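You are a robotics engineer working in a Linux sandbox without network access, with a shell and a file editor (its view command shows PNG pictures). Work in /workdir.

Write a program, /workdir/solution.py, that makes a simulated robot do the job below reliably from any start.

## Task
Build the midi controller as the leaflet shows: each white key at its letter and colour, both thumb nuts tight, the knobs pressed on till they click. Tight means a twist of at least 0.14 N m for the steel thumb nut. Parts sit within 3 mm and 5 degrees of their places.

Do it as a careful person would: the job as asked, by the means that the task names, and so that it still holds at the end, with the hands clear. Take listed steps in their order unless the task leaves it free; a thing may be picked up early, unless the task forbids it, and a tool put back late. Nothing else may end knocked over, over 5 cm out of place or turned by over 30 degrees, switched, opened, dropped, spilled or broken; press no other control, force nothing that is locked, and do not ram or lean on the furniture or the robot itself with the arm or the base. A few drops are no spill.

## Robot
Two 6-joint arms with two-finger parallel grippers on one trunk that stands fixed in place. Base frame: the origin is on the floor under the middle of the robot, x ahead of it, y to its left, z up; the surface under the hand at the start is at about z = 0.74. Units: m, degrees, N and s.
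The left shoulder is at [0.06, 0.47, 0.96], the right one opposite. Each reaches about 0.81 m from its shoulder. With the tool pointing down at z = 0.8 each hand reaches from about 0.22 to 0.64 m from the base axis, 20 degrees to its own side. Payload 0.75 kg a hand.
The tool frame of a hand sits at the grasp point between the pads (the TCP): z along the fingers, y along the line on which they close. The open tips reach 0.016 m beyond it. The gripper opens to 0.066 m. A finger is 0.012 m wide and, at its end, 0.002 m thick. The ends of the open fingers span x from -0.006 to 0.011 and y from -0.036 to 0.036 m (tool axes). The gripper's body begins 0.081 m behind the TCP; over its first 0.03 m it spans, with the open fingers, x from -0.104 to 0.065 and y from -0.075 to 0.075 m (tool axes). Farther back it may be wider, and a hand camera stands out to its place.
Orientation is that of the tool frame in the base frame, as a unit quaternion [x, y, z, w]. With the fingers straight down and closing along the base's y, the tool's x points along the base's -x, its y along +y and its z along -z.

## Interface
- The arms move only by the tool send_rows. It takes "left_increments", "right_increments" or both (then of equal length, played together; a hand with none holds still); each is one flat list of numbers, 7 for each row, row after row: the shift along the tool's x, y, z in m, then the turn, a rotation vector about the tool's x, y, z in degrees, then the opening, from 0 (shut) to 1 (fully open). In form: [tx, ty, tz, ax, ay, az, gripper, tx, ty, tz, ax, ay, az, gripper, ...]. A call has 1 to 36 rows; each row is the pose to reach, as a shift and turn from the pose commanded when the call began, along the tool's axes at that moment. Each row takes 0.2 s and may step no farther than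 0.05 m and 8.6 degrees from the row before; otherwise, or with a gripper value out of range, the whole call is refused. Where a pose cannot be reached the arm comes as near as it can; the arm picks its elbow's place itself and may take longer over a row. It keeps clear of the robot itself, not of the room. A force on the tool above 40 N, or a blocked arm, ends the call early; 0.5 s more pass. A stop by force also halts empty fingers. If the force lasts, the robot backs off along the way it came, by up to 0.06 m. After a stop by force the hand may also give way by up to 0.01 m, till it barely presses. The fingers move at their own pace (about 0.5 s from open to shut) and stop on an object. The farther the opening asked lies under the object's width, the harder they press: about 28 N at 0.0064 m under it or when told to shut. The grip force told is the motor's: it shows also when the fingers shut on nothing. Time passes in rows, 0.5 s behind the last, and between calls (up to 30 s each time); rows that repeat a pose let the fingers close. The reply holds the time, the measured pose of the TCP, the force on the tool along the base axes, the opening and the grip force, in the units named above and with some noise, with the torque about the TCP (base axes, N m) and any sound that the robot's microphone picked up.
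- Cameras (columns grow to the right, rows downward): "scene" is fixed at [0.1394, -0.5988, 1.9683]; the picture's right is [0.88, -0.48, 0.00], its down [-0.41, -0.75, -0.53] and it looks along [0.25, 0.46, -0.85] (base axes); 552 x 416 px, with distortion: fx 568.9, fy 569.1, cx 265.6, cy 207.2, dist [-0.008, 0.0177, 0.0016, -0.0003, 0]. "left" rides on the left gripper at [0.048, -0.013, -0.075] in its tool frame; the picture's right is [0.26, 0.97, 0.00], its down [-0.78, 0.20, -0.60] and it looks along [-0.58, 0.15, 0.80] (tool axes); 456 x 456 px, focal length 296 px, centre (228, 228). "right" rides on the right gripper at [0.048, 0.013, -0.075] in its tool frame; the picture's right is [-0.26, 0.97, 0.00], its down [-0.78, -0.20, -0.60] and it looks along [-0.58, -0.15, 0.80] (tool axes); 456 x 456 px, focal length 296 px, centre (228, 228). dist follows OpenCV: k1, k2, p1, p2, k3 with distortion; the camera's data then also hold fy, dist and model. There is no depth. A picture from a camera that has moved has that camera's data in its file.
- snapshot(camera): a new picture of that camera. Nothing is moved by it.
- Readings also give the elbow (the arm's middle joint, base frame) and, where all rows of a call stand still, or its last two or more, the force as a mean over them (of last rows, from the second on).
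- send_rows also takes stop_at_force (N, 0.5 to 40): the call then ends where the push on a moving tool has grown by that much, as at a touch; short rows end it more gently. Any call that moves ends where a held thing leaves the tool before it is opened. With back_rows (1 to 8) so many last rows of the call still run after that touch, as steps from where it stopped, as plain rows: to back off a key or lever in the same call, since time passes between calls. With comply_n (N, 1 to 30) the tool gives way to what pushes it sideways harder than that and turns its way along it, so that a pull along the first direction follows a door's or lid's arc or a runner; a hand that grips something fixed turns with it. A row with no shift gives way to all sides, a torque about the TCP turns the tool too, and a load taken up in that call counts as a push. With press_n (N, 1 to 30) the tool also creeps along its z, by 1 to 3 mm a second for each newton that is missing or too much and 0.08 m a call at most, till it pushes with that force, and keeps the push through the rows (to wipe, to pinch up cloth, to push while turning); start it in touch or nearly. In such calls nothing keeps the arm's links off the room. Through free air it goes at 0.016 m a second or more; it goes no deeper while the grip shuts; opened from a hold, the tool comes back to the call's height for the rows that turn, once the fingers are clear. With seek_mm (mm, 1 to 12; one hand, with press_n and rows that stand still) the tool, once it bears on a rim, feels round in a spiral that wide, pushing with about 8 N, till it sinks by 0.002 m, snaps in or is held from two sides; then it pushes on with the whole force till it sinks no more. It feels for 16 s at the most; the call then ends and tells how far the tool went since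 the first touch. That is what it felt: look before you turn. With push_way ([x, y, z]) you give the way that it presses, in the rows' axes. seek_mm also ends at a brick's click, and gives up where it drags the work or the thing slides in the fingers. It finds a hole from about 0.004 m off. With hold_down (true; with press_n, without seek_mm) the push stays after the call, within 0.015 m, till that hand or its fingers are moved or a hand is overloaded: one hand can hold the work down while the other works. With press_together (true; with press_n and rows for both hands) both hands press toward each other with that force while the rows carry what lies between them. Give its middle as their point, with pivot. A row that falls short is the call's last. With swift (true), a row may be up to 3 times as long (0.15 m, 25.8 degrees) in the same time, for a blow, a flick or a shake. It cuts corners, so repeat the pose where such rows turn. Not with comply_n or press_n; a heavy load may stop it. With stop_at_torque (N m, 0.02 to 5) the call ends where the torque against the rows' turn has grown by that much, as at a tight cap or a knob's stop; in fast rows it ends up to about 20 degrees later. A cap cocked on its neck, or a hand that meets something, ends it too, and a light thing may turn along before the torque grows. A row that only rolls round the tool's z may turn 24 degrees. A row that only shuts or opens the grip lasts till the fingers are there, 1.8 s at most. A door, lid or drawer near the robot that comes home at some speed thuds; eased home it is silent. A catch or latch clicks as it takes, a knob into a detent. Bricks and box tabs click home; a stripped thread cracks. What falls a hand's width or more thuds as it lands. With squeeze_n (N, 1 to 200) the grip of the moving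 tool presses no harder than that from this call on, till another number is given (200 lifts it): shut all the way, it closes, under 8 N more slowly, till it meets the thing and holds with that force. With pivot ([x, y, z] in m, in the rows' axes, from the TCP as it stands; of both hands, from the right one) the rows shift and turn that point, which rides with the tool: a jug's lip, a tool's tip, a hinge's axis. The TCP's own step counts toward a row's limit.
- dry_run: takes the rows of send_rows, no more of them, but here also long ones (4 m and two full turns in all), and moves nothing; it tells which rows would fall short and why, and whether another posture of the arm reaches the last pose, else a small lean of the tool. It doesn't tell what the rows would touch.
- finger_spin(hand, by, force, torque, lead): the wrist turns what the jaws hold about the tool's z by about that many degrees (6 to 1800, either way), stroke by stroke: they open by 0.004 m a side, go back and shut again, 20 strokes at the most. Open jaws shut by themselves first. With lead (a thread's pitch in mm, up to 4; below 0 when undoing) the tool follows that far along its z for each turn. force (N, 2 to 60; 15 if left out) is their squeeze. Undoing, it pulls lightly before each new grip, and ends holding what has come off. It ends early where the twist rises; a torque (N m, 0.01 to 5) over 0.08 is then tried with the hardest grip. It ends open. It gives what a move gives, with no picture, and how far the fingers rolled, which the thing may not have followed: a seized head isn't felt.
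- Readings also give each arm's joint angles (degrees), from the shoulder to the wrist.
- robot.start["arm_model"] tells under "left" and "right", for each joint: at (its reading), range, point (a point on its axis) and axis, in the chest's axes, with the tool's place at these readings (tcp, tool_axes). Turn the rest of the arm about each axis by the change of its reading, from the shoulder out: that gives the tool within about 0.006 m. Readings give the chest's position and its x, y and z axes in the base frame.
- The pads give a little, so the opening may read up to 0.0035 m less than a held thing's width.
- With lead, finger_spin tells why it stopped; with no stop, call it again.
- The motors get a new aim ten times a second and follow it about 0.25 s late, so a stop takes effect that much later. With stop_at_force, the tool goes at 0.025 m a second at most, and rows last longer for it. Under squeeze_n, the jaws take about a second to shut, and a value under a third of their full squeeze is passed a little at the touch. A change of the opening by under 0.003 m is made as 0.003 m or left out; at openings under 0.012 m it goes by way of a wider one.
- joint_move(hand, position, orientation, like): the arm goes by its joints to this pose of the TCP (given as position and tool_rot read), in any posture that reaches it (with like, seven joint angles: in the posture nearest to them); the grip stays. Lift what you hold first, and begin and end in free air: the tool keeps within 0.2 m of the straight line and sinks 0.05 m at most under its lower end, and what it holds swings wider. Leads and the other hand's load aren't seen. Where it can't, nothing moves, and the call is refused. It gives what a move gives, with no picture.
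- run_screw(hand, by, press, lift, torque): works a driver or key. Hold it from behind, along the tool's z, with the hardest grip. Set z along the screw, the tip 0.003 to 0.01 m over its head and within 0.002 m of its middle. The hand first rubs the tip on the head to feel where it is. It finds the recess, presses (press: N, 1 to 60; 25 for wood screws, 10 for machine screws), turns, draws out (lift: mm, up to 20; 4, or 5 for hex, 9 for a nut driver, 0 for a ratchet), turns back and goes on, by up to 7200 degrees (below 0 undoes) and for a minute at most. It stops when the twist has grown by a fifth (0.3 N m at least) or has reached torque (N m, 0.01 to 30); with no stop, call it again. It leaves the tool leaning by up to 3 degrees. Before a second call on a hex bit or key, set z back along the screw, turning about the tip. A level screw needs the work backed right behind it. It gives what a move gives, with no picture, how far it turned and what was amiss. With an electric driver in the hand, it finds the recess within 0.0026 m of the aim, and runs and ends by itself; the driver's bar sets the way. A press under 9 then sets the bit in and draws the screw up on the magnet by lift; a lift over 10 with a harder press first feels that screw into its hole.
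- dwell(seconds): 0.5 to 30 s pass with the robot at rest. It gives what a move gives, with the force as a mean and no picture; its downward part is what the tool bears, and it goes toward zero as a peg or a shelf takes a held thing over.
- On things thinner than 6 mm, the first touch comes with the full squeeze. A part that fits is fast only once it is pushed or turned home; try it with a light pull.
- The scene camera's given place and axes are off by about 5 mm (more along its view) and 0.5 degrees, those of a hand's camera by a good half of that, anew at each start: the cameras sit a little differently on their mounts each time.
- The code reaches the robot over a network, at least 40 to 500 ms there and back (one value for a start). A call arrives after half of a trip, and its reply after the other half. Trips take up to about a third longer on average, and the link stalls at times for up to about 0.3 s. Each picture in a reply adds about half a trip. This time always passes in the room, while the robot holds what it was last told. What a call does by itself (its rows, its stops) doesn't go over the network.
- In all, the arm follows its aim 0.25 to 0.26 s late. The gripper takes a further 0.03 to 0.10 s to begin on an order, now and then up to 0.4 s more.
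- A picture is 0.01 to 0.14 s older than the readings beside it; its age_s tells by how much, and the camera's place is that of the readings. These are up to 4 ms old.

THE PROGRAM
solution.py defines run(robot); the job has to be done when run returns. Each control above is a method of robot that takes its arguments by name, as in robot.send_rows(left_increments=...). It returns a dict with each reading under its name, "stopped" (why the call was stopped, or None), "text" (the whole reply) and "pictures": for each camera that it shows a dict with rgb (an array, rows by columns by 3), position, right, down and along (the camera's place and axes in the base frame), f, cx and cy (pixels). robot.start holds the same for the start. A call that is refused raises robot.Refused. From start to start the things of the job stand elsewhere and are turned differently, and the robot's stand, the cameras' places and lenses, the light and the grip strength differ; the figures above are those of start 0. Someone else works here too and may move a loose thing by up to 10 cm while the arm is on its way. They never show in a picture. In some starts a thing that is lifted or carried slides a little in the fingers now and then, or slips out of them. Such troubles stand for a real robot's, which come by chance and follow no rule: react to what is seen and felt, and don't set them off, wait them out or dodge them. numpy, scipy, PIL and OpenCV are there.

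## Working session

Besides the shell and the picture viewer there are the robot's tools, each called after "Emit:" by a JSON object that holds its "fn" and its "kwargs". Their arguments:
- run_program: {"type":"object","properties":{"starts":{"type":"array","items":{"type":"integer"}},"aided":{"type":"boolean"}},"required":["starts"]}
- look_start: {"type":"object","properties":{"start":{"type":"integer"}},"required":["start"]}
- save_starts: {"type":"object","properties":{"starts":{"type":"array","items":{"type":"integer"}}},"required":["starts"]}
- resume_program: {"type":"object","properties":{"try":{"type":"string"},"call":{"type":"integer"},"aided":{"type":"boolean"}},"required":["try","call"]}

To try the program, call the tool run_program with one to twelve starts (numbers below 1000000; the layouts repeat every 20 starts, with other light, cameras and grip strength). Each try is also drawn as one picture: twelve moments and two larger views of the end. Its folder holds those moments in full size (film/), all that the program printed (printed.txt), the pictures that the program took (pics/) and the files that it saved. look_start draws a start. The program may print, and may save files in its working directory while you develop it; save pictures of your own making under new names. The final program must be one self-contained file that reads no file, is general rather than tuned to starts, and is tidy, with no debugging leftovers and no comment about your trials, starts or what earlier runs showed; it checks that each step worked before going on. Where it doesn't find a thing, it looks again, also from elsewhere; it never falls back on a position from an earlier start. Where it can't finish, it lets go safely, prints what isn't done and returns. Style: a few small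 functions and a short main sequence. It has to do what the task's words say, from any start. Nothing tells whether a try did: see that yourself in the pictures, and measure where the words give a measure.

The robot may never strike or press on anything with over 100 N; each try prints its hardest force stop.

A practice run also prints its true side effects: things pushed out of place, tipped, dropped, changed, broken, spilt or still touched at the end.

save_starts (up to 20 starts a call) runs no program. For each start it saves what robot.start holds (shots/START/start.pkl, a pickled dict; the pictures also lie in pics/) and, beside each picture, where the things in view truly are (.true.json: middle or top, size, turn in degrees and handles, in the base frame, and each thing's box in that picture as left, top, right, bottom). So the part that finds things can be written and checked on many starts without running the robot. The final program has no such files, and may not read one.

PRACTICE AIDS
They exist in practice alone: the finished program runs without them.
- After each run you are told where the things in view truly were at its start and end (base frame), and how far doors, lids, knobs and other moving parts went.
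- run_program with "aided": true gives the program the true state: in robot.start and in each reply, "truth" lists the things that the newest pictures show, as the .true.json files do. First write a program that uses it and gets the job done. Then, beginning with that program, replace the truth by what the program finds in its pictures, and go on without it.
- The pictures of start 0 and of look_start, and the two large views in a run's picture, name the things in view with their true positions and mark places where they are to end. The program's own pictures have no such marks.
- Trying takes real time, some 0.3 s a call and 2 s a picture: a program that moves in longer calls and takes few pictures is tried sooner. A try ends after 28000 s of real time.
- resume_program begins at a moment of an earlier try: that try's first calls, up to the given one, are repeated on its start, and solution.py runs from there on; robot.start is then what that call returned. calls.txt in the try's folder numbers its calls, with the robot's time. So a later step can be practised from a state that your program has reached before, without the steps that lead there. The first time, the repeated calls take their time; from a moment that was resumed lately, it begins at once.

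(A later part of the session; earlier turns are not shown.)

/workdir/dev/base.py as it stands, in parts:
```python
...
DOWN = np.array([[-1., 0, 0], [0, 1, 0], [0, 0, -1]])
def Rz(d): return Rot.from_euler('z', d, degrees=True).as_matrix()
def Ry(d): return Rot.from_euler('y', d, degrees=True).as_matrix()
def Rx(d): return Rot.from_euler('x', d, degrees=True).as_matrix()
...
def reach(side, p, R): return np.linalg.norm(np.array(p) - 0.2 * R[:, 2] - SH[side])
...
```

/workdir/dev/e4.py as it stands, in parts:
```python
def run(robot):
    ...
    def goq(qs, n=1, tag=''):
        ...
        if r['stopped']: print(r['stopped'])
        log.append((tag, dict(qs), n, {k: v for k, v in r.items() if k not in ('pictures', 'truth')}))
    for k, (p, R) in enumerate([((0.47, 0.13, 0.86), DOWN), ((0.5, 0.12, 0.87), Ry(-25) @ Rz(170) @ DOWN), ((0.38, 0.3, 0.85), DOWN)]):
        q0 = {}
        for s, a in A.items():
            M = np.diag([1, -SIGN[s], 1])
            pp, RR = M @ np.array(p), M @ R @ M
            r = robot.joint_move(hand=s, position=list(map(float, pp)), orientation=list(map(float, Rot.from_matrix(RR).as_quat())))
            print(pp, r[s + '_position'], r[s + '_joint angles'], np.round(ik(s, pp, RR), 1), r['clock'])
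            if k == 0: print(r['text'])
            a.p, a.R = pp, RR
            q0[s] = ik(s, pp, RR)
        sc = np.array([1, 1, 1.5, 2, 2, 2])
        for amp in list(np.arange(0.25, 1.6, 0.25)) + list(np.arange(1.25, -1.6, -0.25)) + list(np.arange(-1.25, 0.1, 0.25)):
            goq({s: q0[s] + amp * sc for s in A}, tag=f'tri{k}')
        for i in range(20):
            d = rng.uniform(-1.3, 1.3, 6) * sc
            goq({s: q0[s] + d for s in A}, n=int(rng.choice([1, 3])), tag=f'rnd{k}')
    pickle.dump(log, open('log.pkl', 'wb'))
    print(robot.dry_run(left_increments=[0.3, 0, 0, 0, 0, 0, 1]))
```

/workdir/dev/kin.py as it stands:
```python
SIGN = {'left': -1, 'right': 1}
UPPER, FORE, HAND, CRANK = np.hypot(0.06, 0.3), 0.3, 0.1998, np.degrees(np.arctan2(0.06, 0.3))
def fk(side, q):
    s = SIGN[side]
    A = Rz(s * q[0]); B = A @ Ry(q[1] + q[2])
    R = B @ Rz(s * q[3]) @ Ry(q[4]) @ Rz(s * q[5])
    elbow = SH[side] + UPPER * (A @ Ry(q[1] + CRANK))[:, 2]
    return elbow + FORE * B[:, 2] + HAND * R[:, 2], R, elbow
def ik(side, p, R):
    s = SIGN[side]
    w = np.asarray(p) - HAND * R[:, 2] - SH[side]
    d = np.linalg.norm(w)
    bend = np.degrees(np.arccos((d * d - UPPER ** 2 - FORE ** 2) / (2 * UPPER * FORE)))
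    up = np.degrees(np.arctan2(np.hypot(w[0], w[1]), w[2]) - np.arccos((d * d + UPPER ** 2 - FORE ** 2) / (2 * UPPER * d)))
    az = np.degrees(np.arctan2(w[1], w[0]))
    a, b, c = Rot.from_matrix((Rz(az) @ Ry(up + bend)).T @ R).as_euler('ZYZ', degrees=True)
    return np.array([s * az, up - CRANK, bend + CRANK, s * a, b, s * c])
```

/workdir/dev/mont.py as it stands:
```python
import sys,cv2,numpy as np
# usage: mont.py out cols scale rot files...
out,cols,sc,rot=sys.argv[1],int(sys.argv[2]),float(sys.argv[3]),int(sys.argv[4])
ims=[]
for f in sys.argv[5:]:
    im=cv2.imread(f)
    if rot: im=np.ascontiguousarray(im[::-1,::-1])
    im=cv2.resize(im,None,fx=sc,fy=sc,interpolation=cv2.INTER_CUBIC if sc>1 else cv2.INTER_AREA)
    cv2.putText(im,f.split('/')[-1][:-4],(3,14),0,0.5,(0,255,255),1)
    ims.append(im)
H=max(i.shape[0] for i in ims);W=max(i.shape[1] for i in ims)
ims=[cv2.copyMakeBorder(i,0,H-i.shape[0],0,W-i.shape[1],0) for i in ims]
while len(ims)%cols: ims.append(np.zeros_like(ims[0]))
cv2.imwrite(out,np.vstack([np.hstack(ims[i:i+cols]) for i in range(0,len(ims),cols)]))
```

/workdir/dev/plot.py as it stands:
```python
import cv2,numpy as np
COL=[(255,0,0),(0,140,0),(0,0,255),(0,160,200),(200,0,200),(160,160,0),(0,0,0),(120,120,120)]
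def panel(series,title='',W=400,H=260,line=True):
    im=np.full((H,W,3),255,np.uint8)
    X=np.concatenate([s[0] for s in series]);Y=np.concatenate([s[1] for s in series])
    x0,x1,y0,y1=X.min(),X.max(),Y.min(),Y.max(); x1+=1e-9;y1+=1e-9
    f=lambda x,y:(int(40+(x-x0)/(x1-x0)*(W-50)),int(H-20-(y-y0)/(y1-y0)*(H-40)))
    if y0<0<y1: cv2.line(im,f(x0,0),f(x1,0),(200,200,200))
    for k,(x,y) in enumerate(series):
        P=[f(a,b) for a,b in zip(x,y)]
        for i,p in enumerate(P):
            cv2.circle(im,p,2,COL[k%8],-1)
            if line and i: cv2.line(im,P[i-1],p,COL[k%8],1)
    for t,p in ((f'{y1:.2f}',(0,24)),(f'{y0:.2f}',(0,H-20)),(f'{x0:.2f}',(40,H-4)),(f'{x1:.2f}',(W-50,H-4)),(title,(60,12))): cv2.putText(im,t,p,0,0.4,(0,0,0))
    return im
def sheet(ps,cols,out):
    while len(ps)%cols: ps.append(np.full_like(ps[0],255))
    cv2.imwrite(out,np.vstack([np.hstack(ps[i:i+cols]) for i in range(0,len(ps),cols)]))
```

View /workdir/v/a.png

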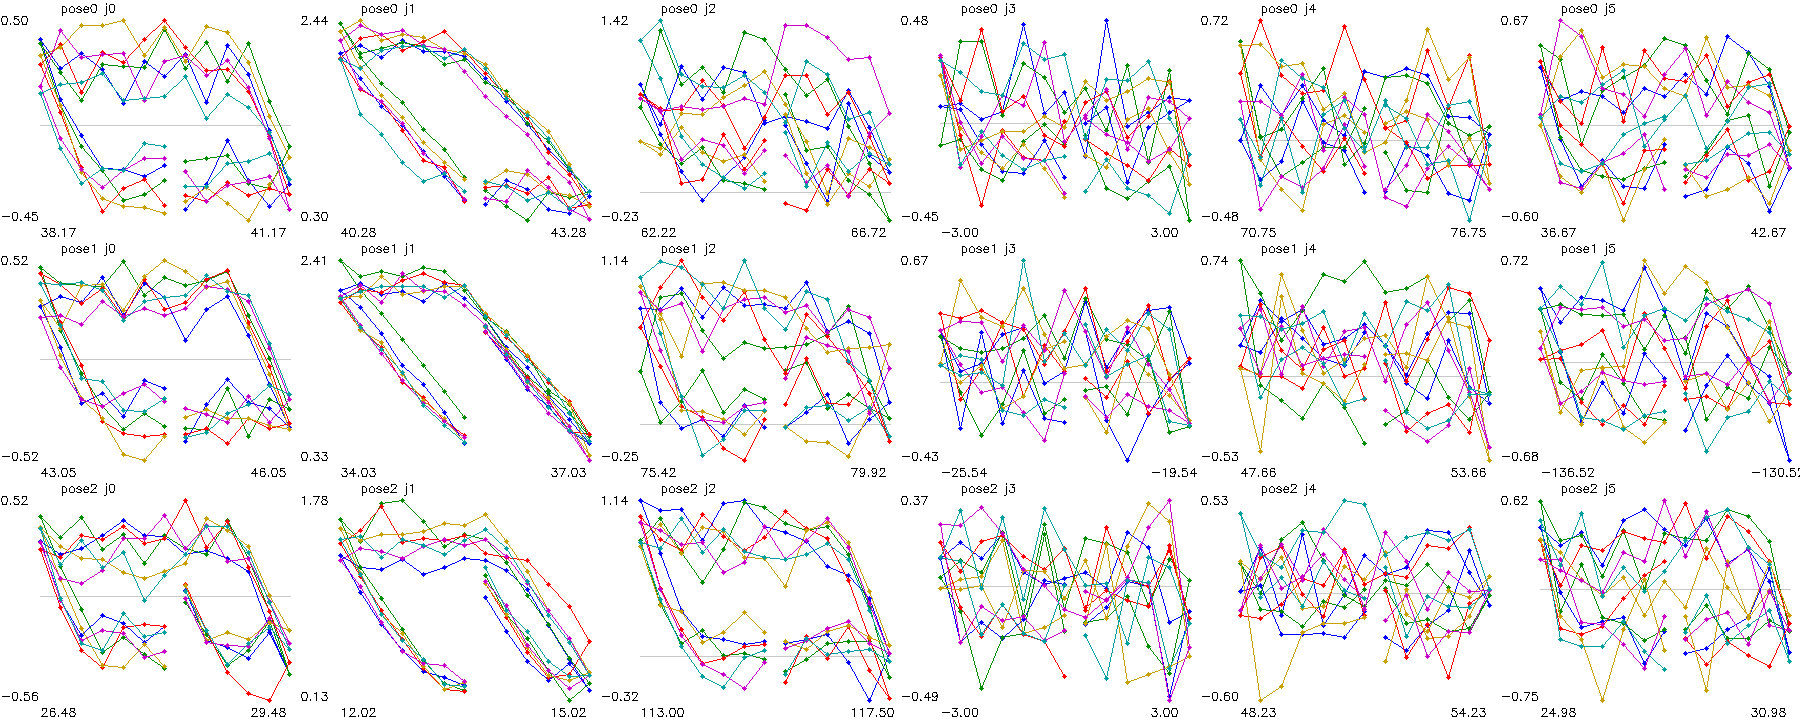

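```bash
cd /workdir; cat > dev/a2.py <<'EOF'
exec(open('dev/base.py').read()); exec(open('dev/kin.py').read())
from scipy.optimize import least_squares
D=[]
for st in (0,2,7,33):
    log=pickle.load(open(f'runs/005_start{st}/log.pkl','rb'))
    for s in SIGN:
        for l in log[::3]: D.append((s,np.delete(l[3][s+'_joint angles'],2),np.array(l[3][s+'_position'])-np.array(l[3]['chest position'])+[0,0,0.96],Rot.from_quat(l[3][s+'_tool_rot']).as_matrix()))
def res(x):
    global UPPER,FORE,HAND,CRANK
    UPPER,FORE,HAND,CRANK=x[:4]
    r=[]
    for s,q,p,R in D:
        P,Q,_=fk(s,q); r.append(P+Q@np.array([x[4],x[5]*SIGN[s],0])-p)
    return np.array(r).ravel()*1000
o=least_squares(res,[UPPER,FORE,HAND,CRANK,0,0],x_scale=[1e-3,1e-3,1e-3,0.1,1e-3,1e-3]); print(o.x,o.fun.reshape(-1,3).std(0))
EOF
python3 dev/a2.py
python3 - <<'EOF'
s=open('/workdir/dev/e4.py').read()
a=s.index("        sc = np.array"); b=s.index("    pickle.dump")
s=s[:a]+'''        for amp in np.r_[-1.5, -0.5, np.arange(0, 2.0, 0.04)]:
            goq({s: q0[s] + amp for s in A}, tag='ramp')
        for i in range(20):
            goq({s: q0[s] + amp for s in A}, tag='hold')
        for i in range(15):
            r = robot.dwell(seconds=0.5)
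            log.append(('dwell', {s: q0[s] + amp for s in A}, 0, {k: v for k, v in r.items() if k not in ('pictures', 'truth')}))
        for i in range(20):
            goq({s: q0[s] + amp - np.array([0.3, 0.8, 0.35, 0.1, 0.1, 0.25]) for s in A}, tag='mid')
        for i in range(20):
            goq({s: q0[s] - 2 for s in A}, n=2, tag='x')
            goq({s: q0[s] + 1 for s in A}, n=1 + 4 * (i >= 10), tag='rep')
        break
    pickle.dump(log, open('log.pkl', 'wb'))
'''
s=s.replace("            if k == 0: print(r['text'])\n","").replace("            print(pp,","            (pp,")
open('/workdir/dev/e5.py','w').write(s)
EOF
cat dev/base.py dev/kin.py dev/e5.py > solution.py
```

```text
[ 3.05856579e-01  2.99983056e-01  1.99644010e-01  1.12268279e+01
 -6.01101071e-05 -5.74408580e-06] [0.27071728 0.27233428 0.36084609]
```

Emit:
{"fn": "run_program", "kwargs": {"starts": [2]}}

```text
start 2: the program ran to its end; ended at 149 s after 149 calls; force stops 0; side effects: none; picture: runs/006_start2/film.png
truly, at the start (base frame, m): contact strip middle [0.4, -0.35, 0.762], turned -90.0 degrees; low c key middle [0.517, 0.153, 0.756], turned -90.0 degrees; black key middle [0.546, -0.271, 0.761], turned -75.0 degrees; d key middle [0.352, 0.101, 0.756], turned -90.0 degrees; black key middle [0.515, -0.311, 0.761], turned -90.0 degrees; e key middle [0.517, 0.049, 0.756], turned -90.0 degrees; f key middle [0.288, 0.254, 0.755], turned -175.0 degrees; black key middle [0.515, -0.352, 0.761], turned -90.0 degrees; g key middle [0.352, 0.049, 0.756], turned -90.0 degrees; black key middle [0.515, -0.393, 0.761], turned -90.0 degrees; a key middle [0.517, 0.101, 0.756], turned -90.0 degrees; black key middle [0.529, -0.484, 0.758], turned -177.0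 degrees; b key middle [0.352, 0.153, 0.756], turned -90.0 degrees; high c key middle [0.484, 0.274, 0.754], turned 9.0 degrees; control rail middle [0.317, -0.11, 0.768], turned -90.0 degrees; steel thumb nut middle [0.25, -0.251, 0.75], turned -94.0 degrees
truly, at the end (base frame, m): contact strip middle [0.4, -0.35, 0.762], turned -90.0 degrees; low c key middle [0.517, 0.153, 0.756], turned -90.0 degrees; black key middle [0.546, -0.271, 0.761], turned -75.0 degrees; d key middle [0.352, 0.101, 0.756], turned -90.0 degrees; black key middle [0.515, -0.311, 0.761], turned -90.0 degrees; e key middle [0.517, 0.049, 0.756], turned -90.0 degrees; f key middle [0.288, 0.254, 0.755], turned -175.0 degrees; black key middle [0.515, -0.352, 0.761], turned -90.0 degrees; g key middle [0.352, 0.049, 0.756], turned -90.0 degrees; a key middle [0.517, 0.101, 0.756], turned -90.0 degrees; b key middle [0.352, 0.153, 0.756], turned -90.0 degrees; high c key middle [0.484, 0.274, 0.754], turned 9.0 degrees; control rail middle [0.317, -0.11, 0.768], turned -90.0 degrees; steel thumb nut middle [0.286, -0.309, 0.757], turned 35.0 degrees; orange knob middle [0.281, -0.349, 0.757], turned 43.0 degrees; green knob middle [0.332, -0.456, 0.757], turned -53.0 degrees
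```

```bash
cd /workdir; cat > dev/a1.py <<'EOF'
exec(open('dev/base.py').read()); exec(open('dev/kin.py').read())
from plot import *
log=[l for l in pickle.load(open(f'runs/006_start2/log.pkl','rb'))[2:] if l[0]!='x']
S=[[] for j in range(9)]
for s in SIGN:
    qc=np.array([l[1][s] for l in log])
    qi=np.array([ik(s,l[3][s+'_position'],Rot.from_quat(l[3][s+'_tool_rot']).as_matrix()) for l in log])
    P=np.array([l[3][s+'_position'] for l in log])*1000
    t=np.arange(len(log))
    for j in range(6): S[j].append((t,qi[:,j]-qc[0,j]))
    for j in range(3): S[6+j].append((t[50:105],P[50:105,j]-P[50,j]))
for j in range(6): S[j].append((t,qc[:,j]-qc[0,j]))
sheet([panel(S[j],f'j{j}',520,300) for j in range(9)],3,'v/a.png')
EOF
python3 dev/a1.py
```

```text
(no output)
```

View /workdir/v/a.png

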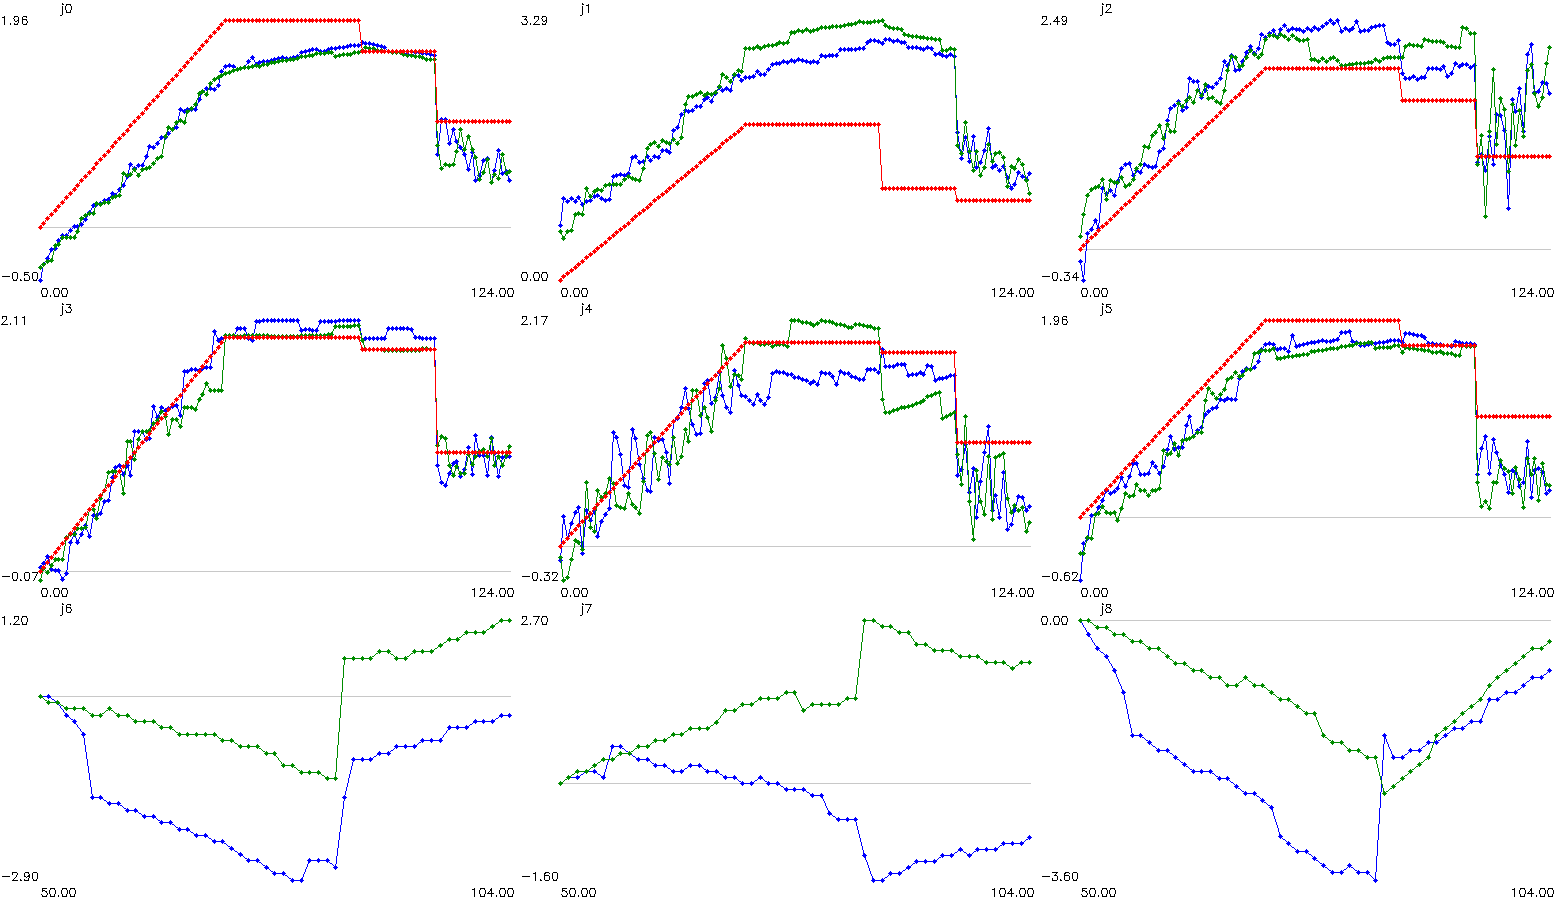

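```bash
cd /workdir; for i in $(seq 0 19); do cp shots/$i/pics/000_right.png v/r$i.png; done; python3 dev/mont.py v/a.png 5 0.75 1 $(for i in $(seq 0 19); do echo v/r$i.png; done); rm v/r*.png
```

```text
(no output)
```

View /workdir/v/a.png

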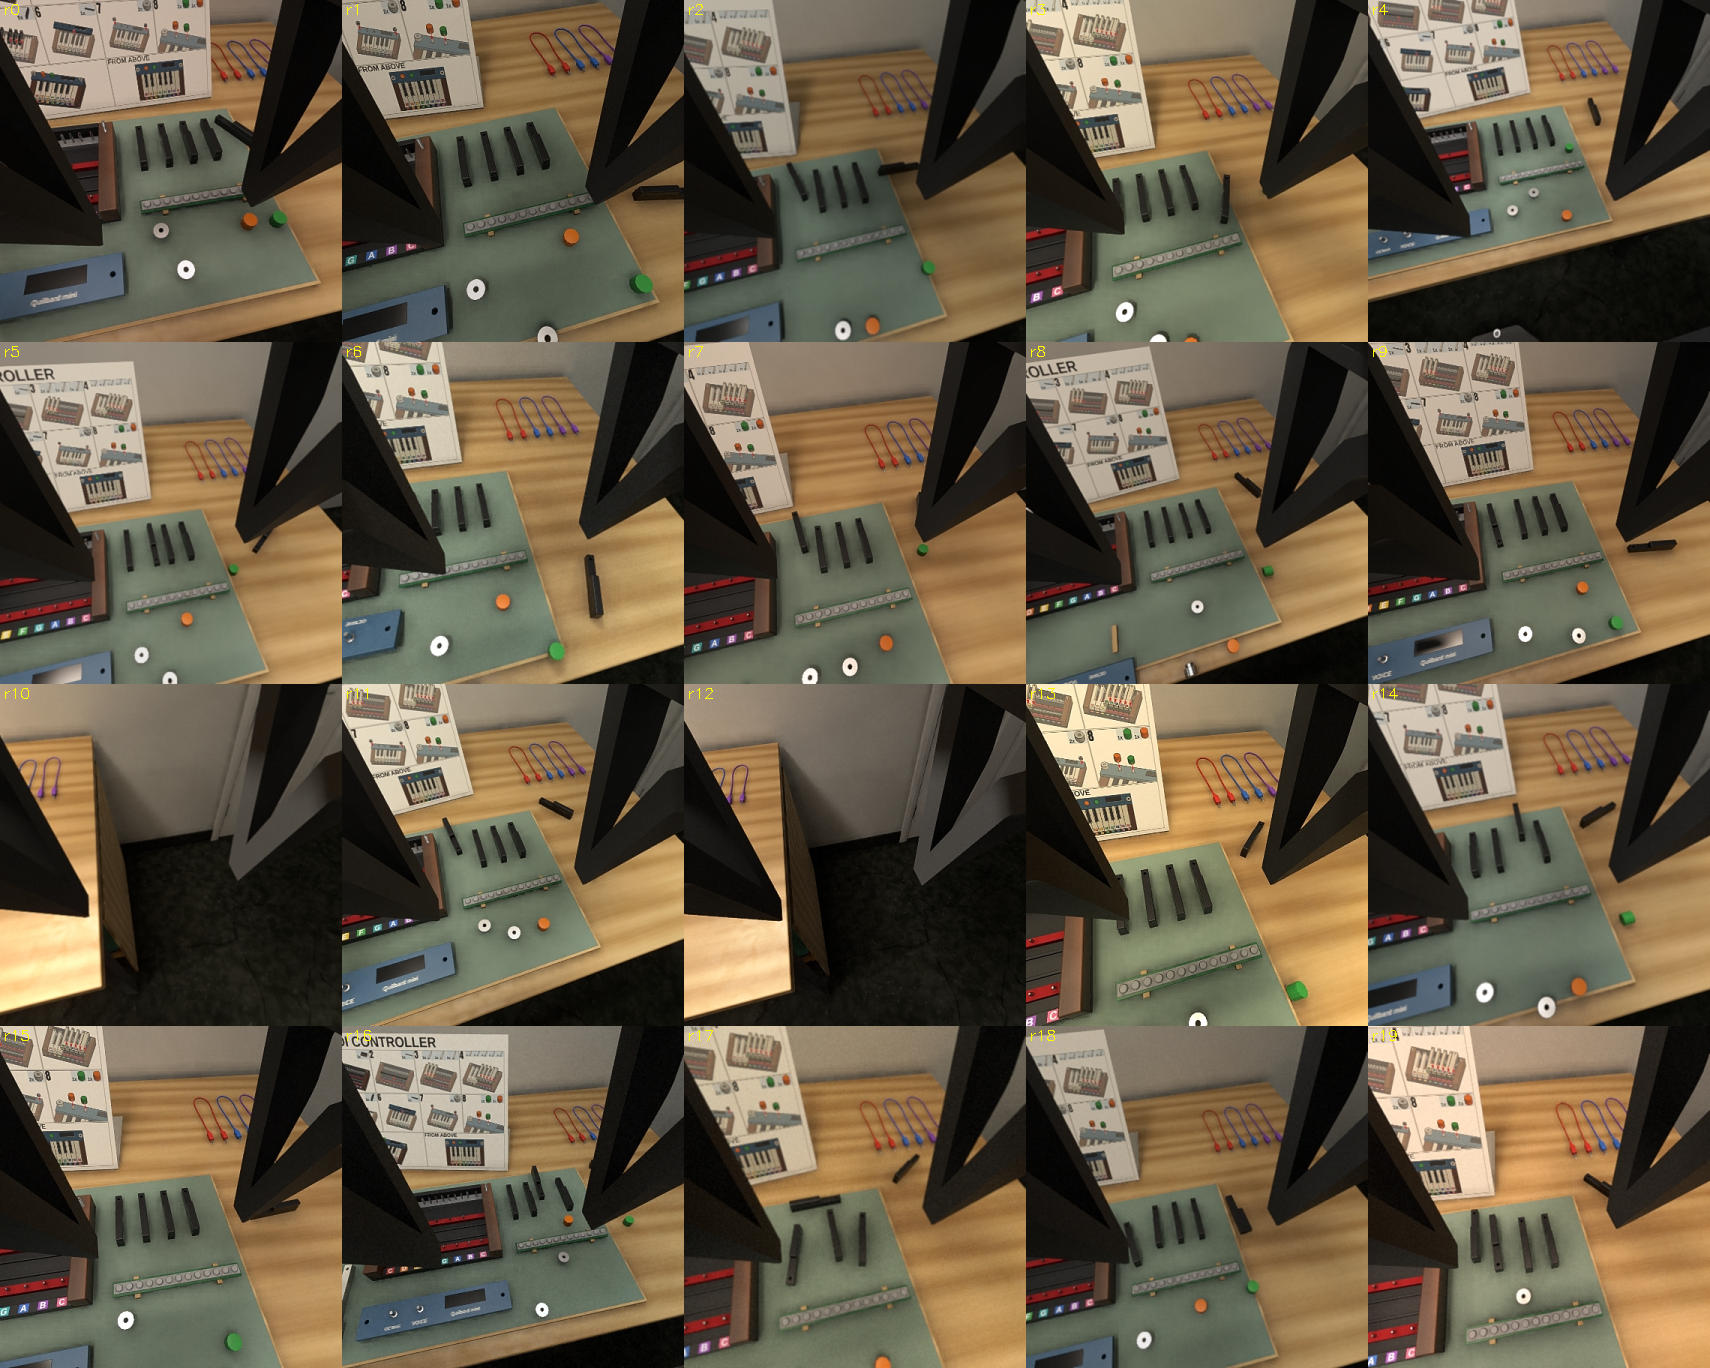

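```bash
cd /workdir; sed -i 's/^UPPER, FORE, HAND, CRANK = .*/UPPER, FORE, HAND, CRANK = 0.30586, 0.3, 0.19964, 11.227/' dev/kin.py; cat > dev/jm.py <<'EOF'
class J:
    def __init__(s, robot, side):
        s.r, s.side = robot, side
        s.p = np.array(robot.start[side + '_position'], float)
        s.R = Rot.from_quat(robot.start[side + '_tool_rot']).as_matrix()
        s.q = ik(side, s.p, s.R); s.g = 1.0; s.last = robot.start
    def path(s, qs, g=None, **kw):
        s.g = s.g if g is None else g
        for k in range(0, len(qs), 20):
            rows = []
            for q in qs[k:k + 20]:
                p, R, _ = fk(s.side, q)
                rows += list(s.R.T @ (p - s.p)) + list(Rot.from_matrix(s.R.T @ R).as_rotvec(degrees=True)) + [s.g]
            s.last = s.r.send_rows(**{s.side + '_increments': [float(x) for x in rows]}, **kw)
            s.p, s.R, s.q = p, R, q
            if s.last['stopped']:
                print('STOP', s.last['stopped'])
                s.p = np.array(s.last[s.side + '_position']); s.R = Rot.from_quat(s.last[s.side + '_tool_rot']).as_matrix(); s.q = ik(s.side, s.p, s.R)
                break
        return s.last
    def seg(s, q0, q1):
        for n in range(1, 200):
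            qs = [q0 + (q1 - q0) * i / n for i in range(n + 1)]
            T = [fk(s.side, q) for q in qs]
            if all(np.linalg.norm(a[0] - b[0]) < 0.04 and Rot.from_matrix(a[1].T @ b[1]).magnitude() < 0.145 for a, b in zip(T, T[1:])): return qs[1:]
    def go(s, p, R, g=None, via=0.0, hold=0):
        qs = []; q = s.q
        pts = [(np.r_[s.p[:2], max(via, s.p[2])], s.R), (np.r_[p[:2], max(via, p[2])], R)] if via else []
        for P, Q in pts + [(p, R)]:
            q1 = ik(s.side, P, Q)
            if np.abs(q1 - q).max() > 0.01 or not qs: qs += s.seg(q, q1)
            q = q1
        return s.path(qs + qs[-1:] * hold, g)
BODY = np.array([[x, y, -0.081] for x in (-0.104, 0.065) for y in (-0.075, 0.075)] + [[0, 0.036, 0.016], [0, -0.036, 0.016]])
def okpose(side, p, R, zmin):
    if reach(side, p, R) > 0.595: return False
    q = ik(side, p, R)
    return abs(q[5]) < 168 and 15 < q[4] < 115 and abs(q[3]) < 80 and (p + BODY @ R.T)[:, 2].min() > zmin
def camera(side):
    s = SIGN[side]
    return np.array([0.048, 0.013 * s, -0.075]), np.array([[-0.26 * s, 0.97, 0], [-0.78, -0.2 * s, -0.6], [-0.58, -0.15 * s, 0.8]]).T
def views(side, rng, n, centre, spread, dist, zmin, xmax):
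    out = []
    c, C = camera(side)
    for it in range(20000):
        yaw, tx, ty = rng.uniform(-180, 180), rng.uniform(-35, 35), rng.uniform(-35, 35)
        if np.hypot(tx, ty) > 38: continue
        R = Rx(tx) @ Ry(ty) @ Rz(yaw) @ DOWN
        ray = R @ C @ np.array([0, -0.22, 1]); ray /= np.linalg.norm(ray)
        if ray[2] > -0.45: continue
        p = np.array(centre) + rng.uniform(-1, 1, 3) * spread - ray * rng.uniform(*dist) - R @ c
        if okpose(side, p, R, zmin) and okpose(side, np.r_[p[:2], max(p[2], 0.88)], R, zmin) and (p + BODY @ R.T)[:, 0].max() < xmax: out.append((p, R))
        if len(out) == n: break
    return sorted(out, key=lambda v: ik(side, *v)[5])
EOF
cat > dev/e6.py <<'EOF'

def run(robot):
    rng = np.random.default_rng(2)
    T = {t['name']: t for t in robot.start['truth']}
    dx, dy = T['contact strip']['centre'][0] - 0.5, T['contact strip']['centre'][1] + 0.2
    A = {s: J(robot, s) for s in SIGN}
    log = []
    def park(s):
        A[s].go(np.array([0.36, -SIGN[s] * 0.52, 1.0]), DOWN, via=0.0)
    def snap(s, tag):
        r = robot.snapshot(camera=s)
        log.append(dict(tag=tag, side=s, q=A[s].q, read={k: v for k, v in A[s].last.items() if k not in ('pictures', 'truth')}, pic=r['pictures'][s], truth=r['truth']))
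        if len(log) == 1: print(r.keys())
    for s in A: park(s)
    o = np.array([dx, dy, 0])
    sets = {'right': [('case', 22, [0.575, 0.04, 0.765], [0.05, 0.08, 0], (0.1, 0.24)), ('black', 10, [0.615, -0.18, 0.76], [0.02, 0.04, 0], (0.09, 0.15)),
                      ('strip', 6, [0.5, -0.2, 0.76], [0.0, 0.06, 0], (0.09, 0.17)), ('nuts', 8, [0.43, -0.2, 0.76], [0.02, 0.06, 0], (0.09, 0.17)), ('rail', 6, [0.417, 0.02, 0.77], [0.0, 0.08, 0], (0.1, 0.2))],
            'left': [('case', 16, [0.575, 0.06, 0.765], [0.05, 0.07, 0], (0.1, 0.24)), ('white', 18, [0.535, 0.26, 0.76], [0.1, 0.06, 0], (0.1, 0.2)), ('rail', 6, [0.417, 0.08, 0.77], [0.0, 0.05, 0], (0.09, 0.16))]}
    for s, a in A.items():
        for tag, n, c, sp, d in sets[s]:
            for p, R in views(s, rng, n, c + o, np.array(sp), d, 0.815 if tag in ('case', 'rail') else 0.80, 0.74 + dx):
                a.go(p, R, via=0.88, hold=1); snap(s, tag)
        a.go(np.array([0.5, -SIGN[s] * 0.6, 0.85]), DOWN, via=0.9)
        for g in (1, 0.7, 0.45, 0.3, 0.18, 0):
            a.path([a.q] * 4, g); snap(s, 'finger')
        a.path([a.q] * 4, 1)
        park(s)
    pickle.dump(log, open('log.pkl', 'wb'))
EOF
cat dev/base.py dev/kin.py dev/jm.py dev/e6.py > solution.py
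```

```text
(no output)
```

Emit:
{"fn": "run_program", "kwargs": {"starts": [13,15,9], "aided": true}}

```text
start 13: the program ran to its end; ended at 365 s after 227 calls; force stops 0; side effects: none; picture: runs/007_start13/film.png
truly, at the start (base frame, m): contact strip middle [0.45, -0.3, 0.762], turned -90.0 degrees; low c key middle [0.567, 0.203, 0.756], turned -90.0 degrees; black key middle [0.565, -0.22, 0.761], turned -90.0 degrees; d key middle [0.402, 0.151, 0.756], turned -90.0 degrees; black key middle [0.565, -0.261, 0.761], turned -90.0 degrees; e key middle [0.567, 0.099, 0.756], turned -90.0 degrees; f key middle [0.366, 0.359, 0.747], turned 112.0 degrees; black key middle [0.565, -0.302, 0.761], turned -90.0 degrees; g key middle [0.359, 0.111, 0.756], turned 85.0 degrees; black key middle [0.565, -0.343, 0.761], turned -90.0 degrees; a key middle [0.567, 0.151, 0.756], turned -90.0 degrees; black key middle [0.645, -0.474, 0.752], turned -136.0 degrees; b key middle [0.402, 0.203, 0.756], turned -90.0 degrees; high c key middle [0.559, 0.364, 0.747], turned -127.0 degrees; control rail middle [0.367, -0.06, 0.768], turned -90.0 degrees; steel thumb nut middle [0.394, -0.233, 0.757], turned -78.0 degrees
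truly, at the end (base frame, m): contact strip middle [0.45, -0.3, 0.762], turned -90.0 degrees; low c key middle [0.567, 0.203, 0.756], turned -90.0 degrees; black key middle [0.565, -0.22, 0.761], turned -90.0 degrees; d key middle [0.402, 0.151, 0.756], turned -90.0 degrees; black key middle [0.565, -0.261, 0.761], turned -90.0 degrees; e key middle [0.567, 0.099, 0.756], turned -90.0 degrees; f key middle [0.366, 0.359, 0.747], turned 112.0 degrees; black key middle [0.565, -0.302, 0.761], turned -90.0 degrees; g key middle [0.359, 0.111, 0.756], turned 85.0 degrees; a key middle [0.567, 0.151, 0.756], turned -90.0 degrees; black key middle [0.645, -0.474, 0.752], turned -136.0 degrees; b key middle [0.402, 0.203, 0.756], turned -90.0 degrees; high c key middle [0.559, 0.364, 0.747], turned -127.0 degrees; control rail middle [0.367, -0.06, 0.768], turned -90.0 degrees; steel thumb nut middle [0.394, -0.233, 0.757], turned -78.0 degrees; orange knob middle [0.297, -0.328, 0.749], turned 90.0 degrees
dict_keys(['stopped', 'text', 'taken', 'truth', 'pictures'])

start 15: the program ran to its end; ended at 370 s after 230 calls; force stops 0; side effects: none; picture: runs/007_start15/film.png
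truly, at the start (base frame, m): contact strip middle [0.4, -0.3, 0.762], turned -90.0 degrees; low c key middle [0.517, 0.203, 0.756], turned -90.0 degrees; black key middle [0.515, -0.22, 0.761], turned -90.0 degrees; d key middle [0.352, 0.151, 0.756], turned -90.0 degrees; black key middle [0.515, -0.261, 0.761], turned -90.0 degrees; e key middle [0.517, 0.099, 0.756], turned -90.0 degrees; f key middle [0.367, 0.276, 0.756], turned -117.0 degrees; black key middle [0.515, -0.302, 0.761], turned -90.0 degrees; g key middle [0.352, 0.099, 0.756], turned -90.0 degrees; black key middle [0.515, -0.343, 0.761], turned -90.0 degrees; a key middle [0.517, 0.151, 0.756], turned -90.0 degrees; black key middle [0.497, -0.5, 0.752], turned 4.0 degrees; b key middle [0.352, 0.203, 0.756], turned -90.0 degrees; high c key middle [0.517, 0.255, 0.756], turned -90.0 degrees; control rail middle [0.317, -0.06, 0.768], turned -90.0 degrees; steel thumb nut middle [0.359, -0.223, 0.757], turned 41.0 degrees
truly, at the end (base frame, m): contact strip middle [0.4, -0.3, 0.762], turned -90.0 degrees; low c key middle [0.517, 0.203, 0.756], turned -90.0 degrees; black key middle [0.515, -0.22, 0.761], turned -90.0 degrees; d key middle [0.352, 0.151, 0.756], turned -90.0 degrees; black key middle [0.515, -0.261, 0.761], turned -90.0 degrees; e key middle [0.517, 0.099, 0.756], turned -90.0 degrees; black key middle [0.515, -0.302, 0.761], turned -90.0 degrees; g key middle [0.352, 0.099, 0.756], turned -90.0 degrees; black key middle [0.515, -0.343, 0.761], turned -90.0 degrees; a key middle [0.517, 0.151, 0.756], turned -90.0 degrees; black key middle [0.497, -0.5, 0.752], turned 4.0 degrees; high c key middle [0.517, 0.255, 0.756], turned -90.0 degrees; control rail middle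 [0.317, -0.06, 0.768], turned -90.0 degrees; steel thumb nut middle [0.29, -0.234, 0.757], turned 63.0 degrees; steel thumb nut middle [0.253, -0.262, 0.75], turned -83.0 degrees; orange knob middle [0.272, -0.331, 0.757], turned -75.0 degrees
dict_keys(['stopped', 'text', 'taken', 'truth', 'pictures'])

start 9: the program ran to its end; ended at 340 s after 229 calls; force stops 0; side effects: none; picture: runs/007_start9/film.png
truly, at the start (base frame, m): contact strip middle [0.4, -0.25, 0.762], turned -90.0 degrees; low c key middle [0.517, 0.253, 0.756], turned -90.0 degrees; black key middle [0.508, -0.157, 0.761], turned 96.0 degrees; d key middle [0.352, 0.201, 0.756], turned -90.0 degrees; black key middle [0.515, -0.211, 0.761], turned -90.0 degrees; e key middle [0.517, 0.149, 0.756], turned -90.0 degrees; f key middle [0.386, 0.374, 0.754], turned -165.0 degrees; black key middle [0.515, -0.252, 0.761], turned -90.0 degrees; g key middle [0.352, 0.149, 0.756], turned -90.0 degrees; black key middle [0.515, -0.293, 0.761], turned -90.0 degrees; a key middle [0.54, 0.2, 0.756], turned 97.0 degrees; black key middle [0.399, -0.455, 0.752], turned -8.0 degrees; b key middle [0.352, 0.253, 0.756], turned -90.0 degrees; high c key middle [0.561, 0.372, 0.753], turned 145.0 degrees; control rail middle [0.317, -0.01, 0.768], turned -90.0 degrees; steel thumb nut middle [0.305, -0.177, 0.757], turned 169.0 degrees
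truly, at the end (base frame, m): contact strip middle [0.4, -0.25, 0.762], turned -90.0 degrees; low c key middle [0.517, 0.253, 0.756], turned -90.0 degrees; black key middle [0.508, -0.157, 0.761], turned 96.0 degrees; d key middle [0.352, 0.201, 0.756], turned -90.0 degrees; black key middle [0.515, -0.211, 0.761], turned -90.0 degrees; e key middle [0.517, 0.149, 0.756], turned -90.0 degrees; f key middle [0.386, 0.374, 0.754], turned -165.0 degrees; black key middle [0.515, -0.252, 0.761], turned -90.0 degrees; g key middle [0.352, 0.149, 0.756], turned -90.0 degrees; black key middle [0.515, -0.293, 0.761], turned -90.0 degrees; a key middle [0.54, 0.2, 0.756], turned 97.0 degrees; black key middle [0.399, -0.455, 0.752], turned -8.0 degrees; b key middle [0.352, 0.253, 0.756], turned -90.0 degrees; high c key middle [0.561, 0.372, 0.753], turned 145.0 degrees; control rail middle [0.317, -0.01, 0.768], turned -90.0 degrees; steel thumb nut middle [0.305, -0.177, 0.757], turned 169.0 degrees
dict_keys(['stopped', 'text', 'taken', 'truth', 'pictures'])
```

```bash
cd /workdir; cat > dev/ds.py <<'EOF'
import pickle,cv2,numpy as np,sys
def load(st): return pickle.load(open(f'/workdir/runs/007_start{st}/log.pkl','rb'))
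def tile(ims,cols,out='/workdir/v/a.png',labels=None):
    ims=[np.ascontiguousarray(i) for i in ims]
    H=max(i.shape[0] for i in ims);W=max(i.shape[1] for i in ims)
    ims=[cv2.copyMakeBorder(i,0,H-i.shape[0],0,W-i.shape[1],0) for i in ims]
    if labels is not None:
        for i,l in zip(ims,labels): cv2.putText(i,str(l),(3,14),0,0.5,(255,255,0),1)
    while len(ims)%cols: ims.append(np.zeros_like(ims[0]))
    cv2.imwrite(out,np.vstack([np.hstack(ims[i:i+cols]) for i in range(0,len(ims),cols)])[:,:,::-1])
def gam(im,g=0.7): return (255*(im/255.)**g).astype(np.uint8)
if __name__=='__main__':
    L=load(sys.argv[1]); idx=eval(sys.argv[2]); sc=float(sys.argv[4])
    tile([cv2.resize(gam(L[i]['pic']['rgb']),None,fx=sc,fy=sc,interpolation=cv2.INTER_AREA if sc<1 else cv2.INTER_CUBIC) for i in idx],int(sys.argv[3]),labels=idx)
EOF
python3 dev/ds.py 13 "list(range(0,20))" 5 0.8
```

```text
(no output)
```

View /workdir/v/a.png

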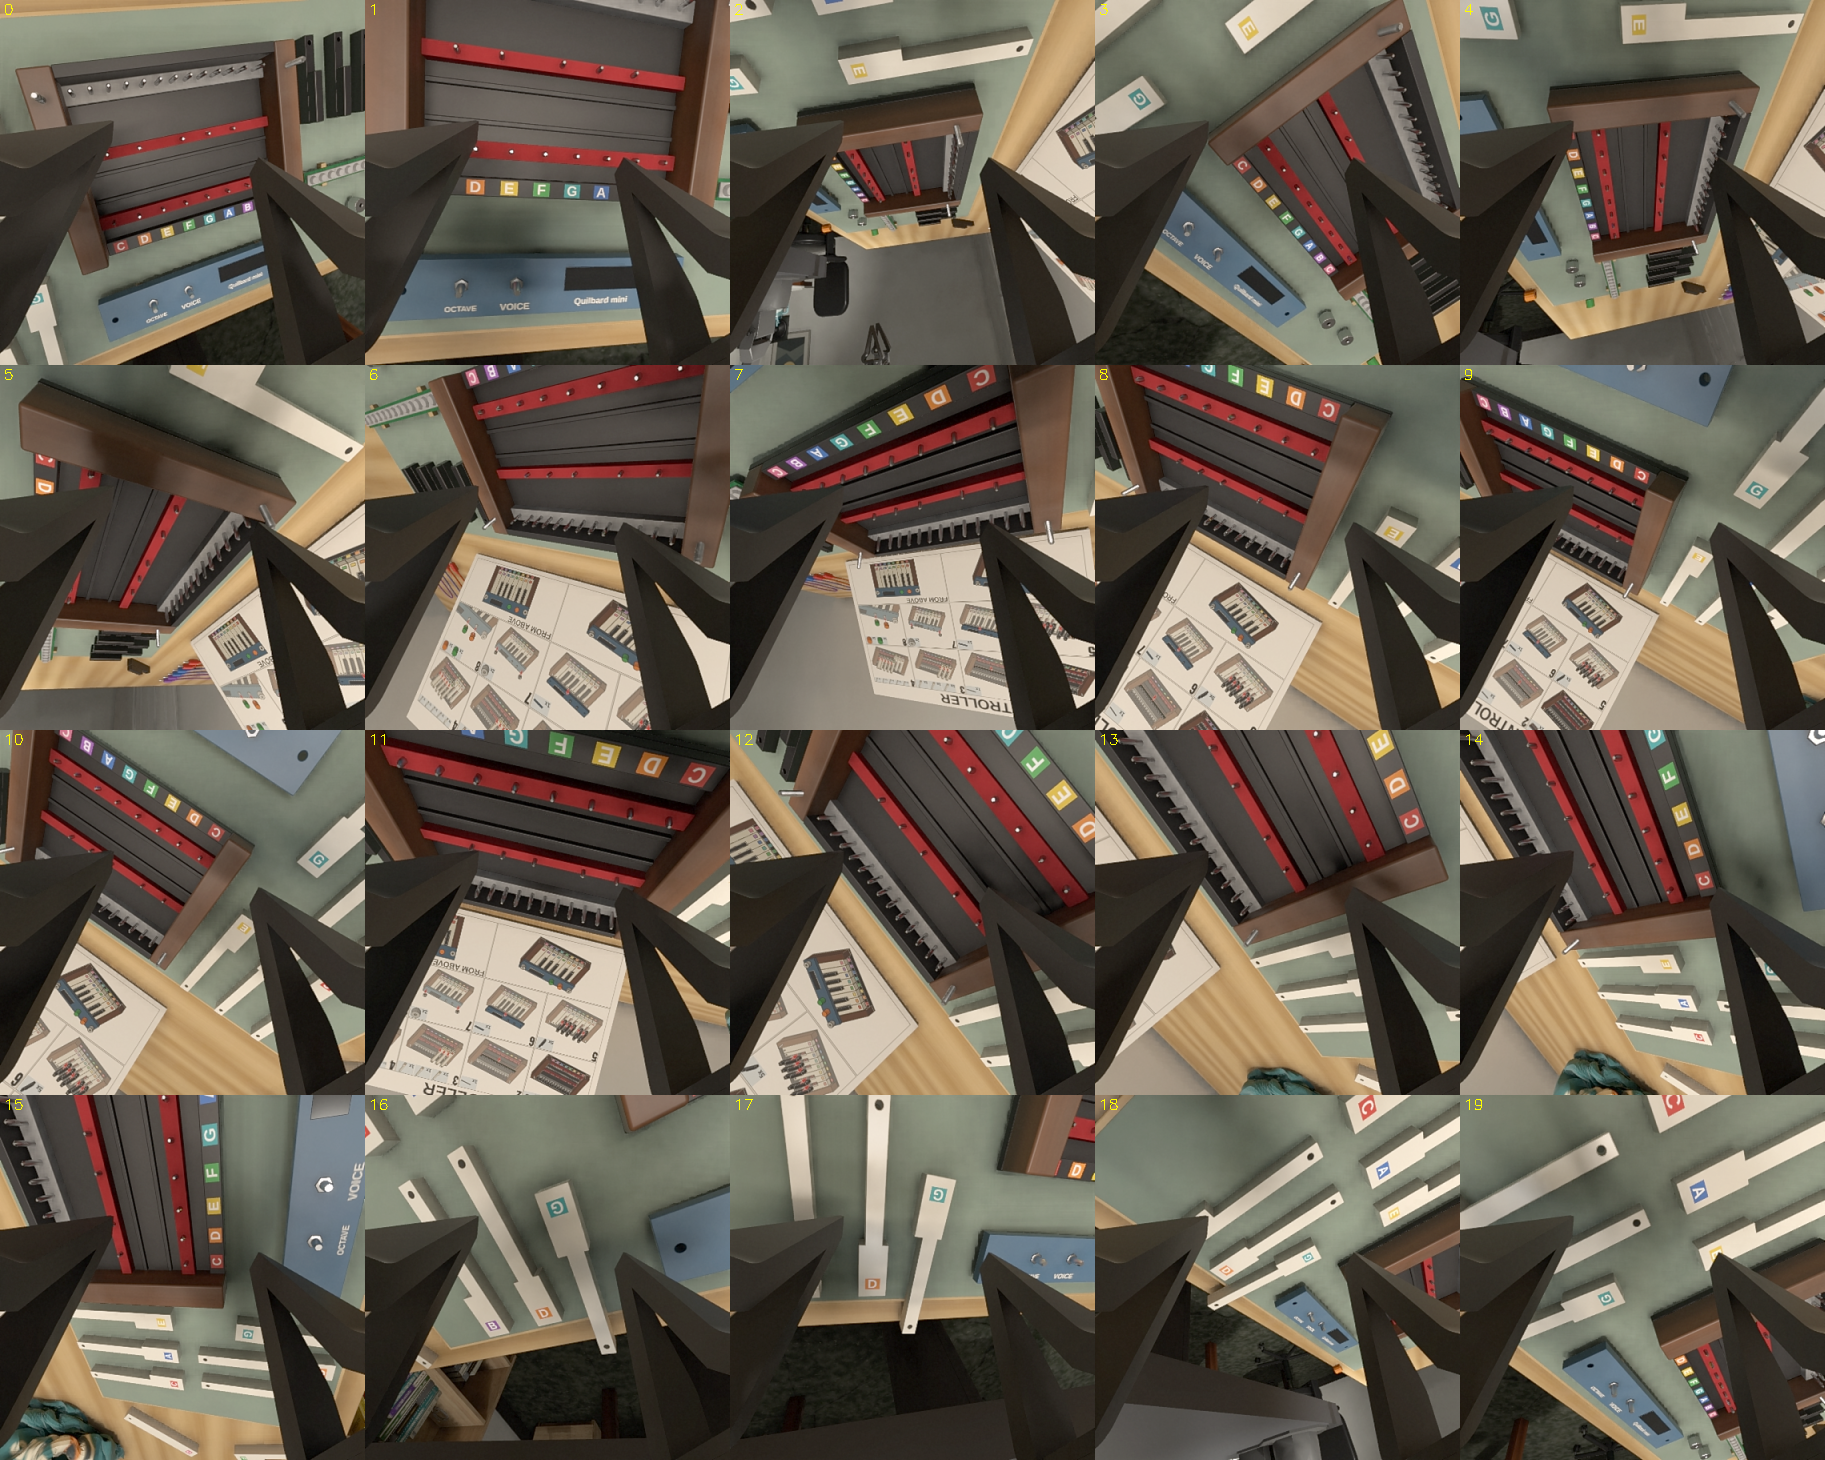

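```bash
cd /workdir; cat > dev/a3.py <<'EOF'
from ds import *
L=load(13)
def crop(i,x,y,w,s): return cv2.resize(gam(L[i]['pic']['rgb'])[y:y+w,x:x+w],None,fx=s,fy=s,interpolation=cv2.INTER_CUBIC)
tile([crop(0,0,0,456,2),crop(1,0,0,456,2),crop(7,0,0,456,2),crop(13,0,0,456,2)],2)
for i,l in enumerate(L):
    if i==0 or L[i-1]['tag']!=l['tag']: print(i,l['side'],l['tag'])
print({k:np.round(v,4) for k,v in L[0]['pic'].items() if k!='rgb'})
EOF
python3 dev/a3.py
```

```text
0 left case
16 left white
34 left rail
40 left finger
46 right case
68 right black
78 right strip
84 right nuts
92 right rail
98 right finger
{'position': array([ 0.5341, -0.0095,  0.9863]), 'right': array([-0.2549, -0.9434,  0.212 ]), 'down': array([-0.9506,  0.2846,  0.1237]), 'along': array([-0.177 , -0.1701, -0.9694]), 'f': np.float64(295.9), 'cx': np.float64(228.0), 'cy': np.float64(228.0), 'age_s': np.float64(0.1)}
```

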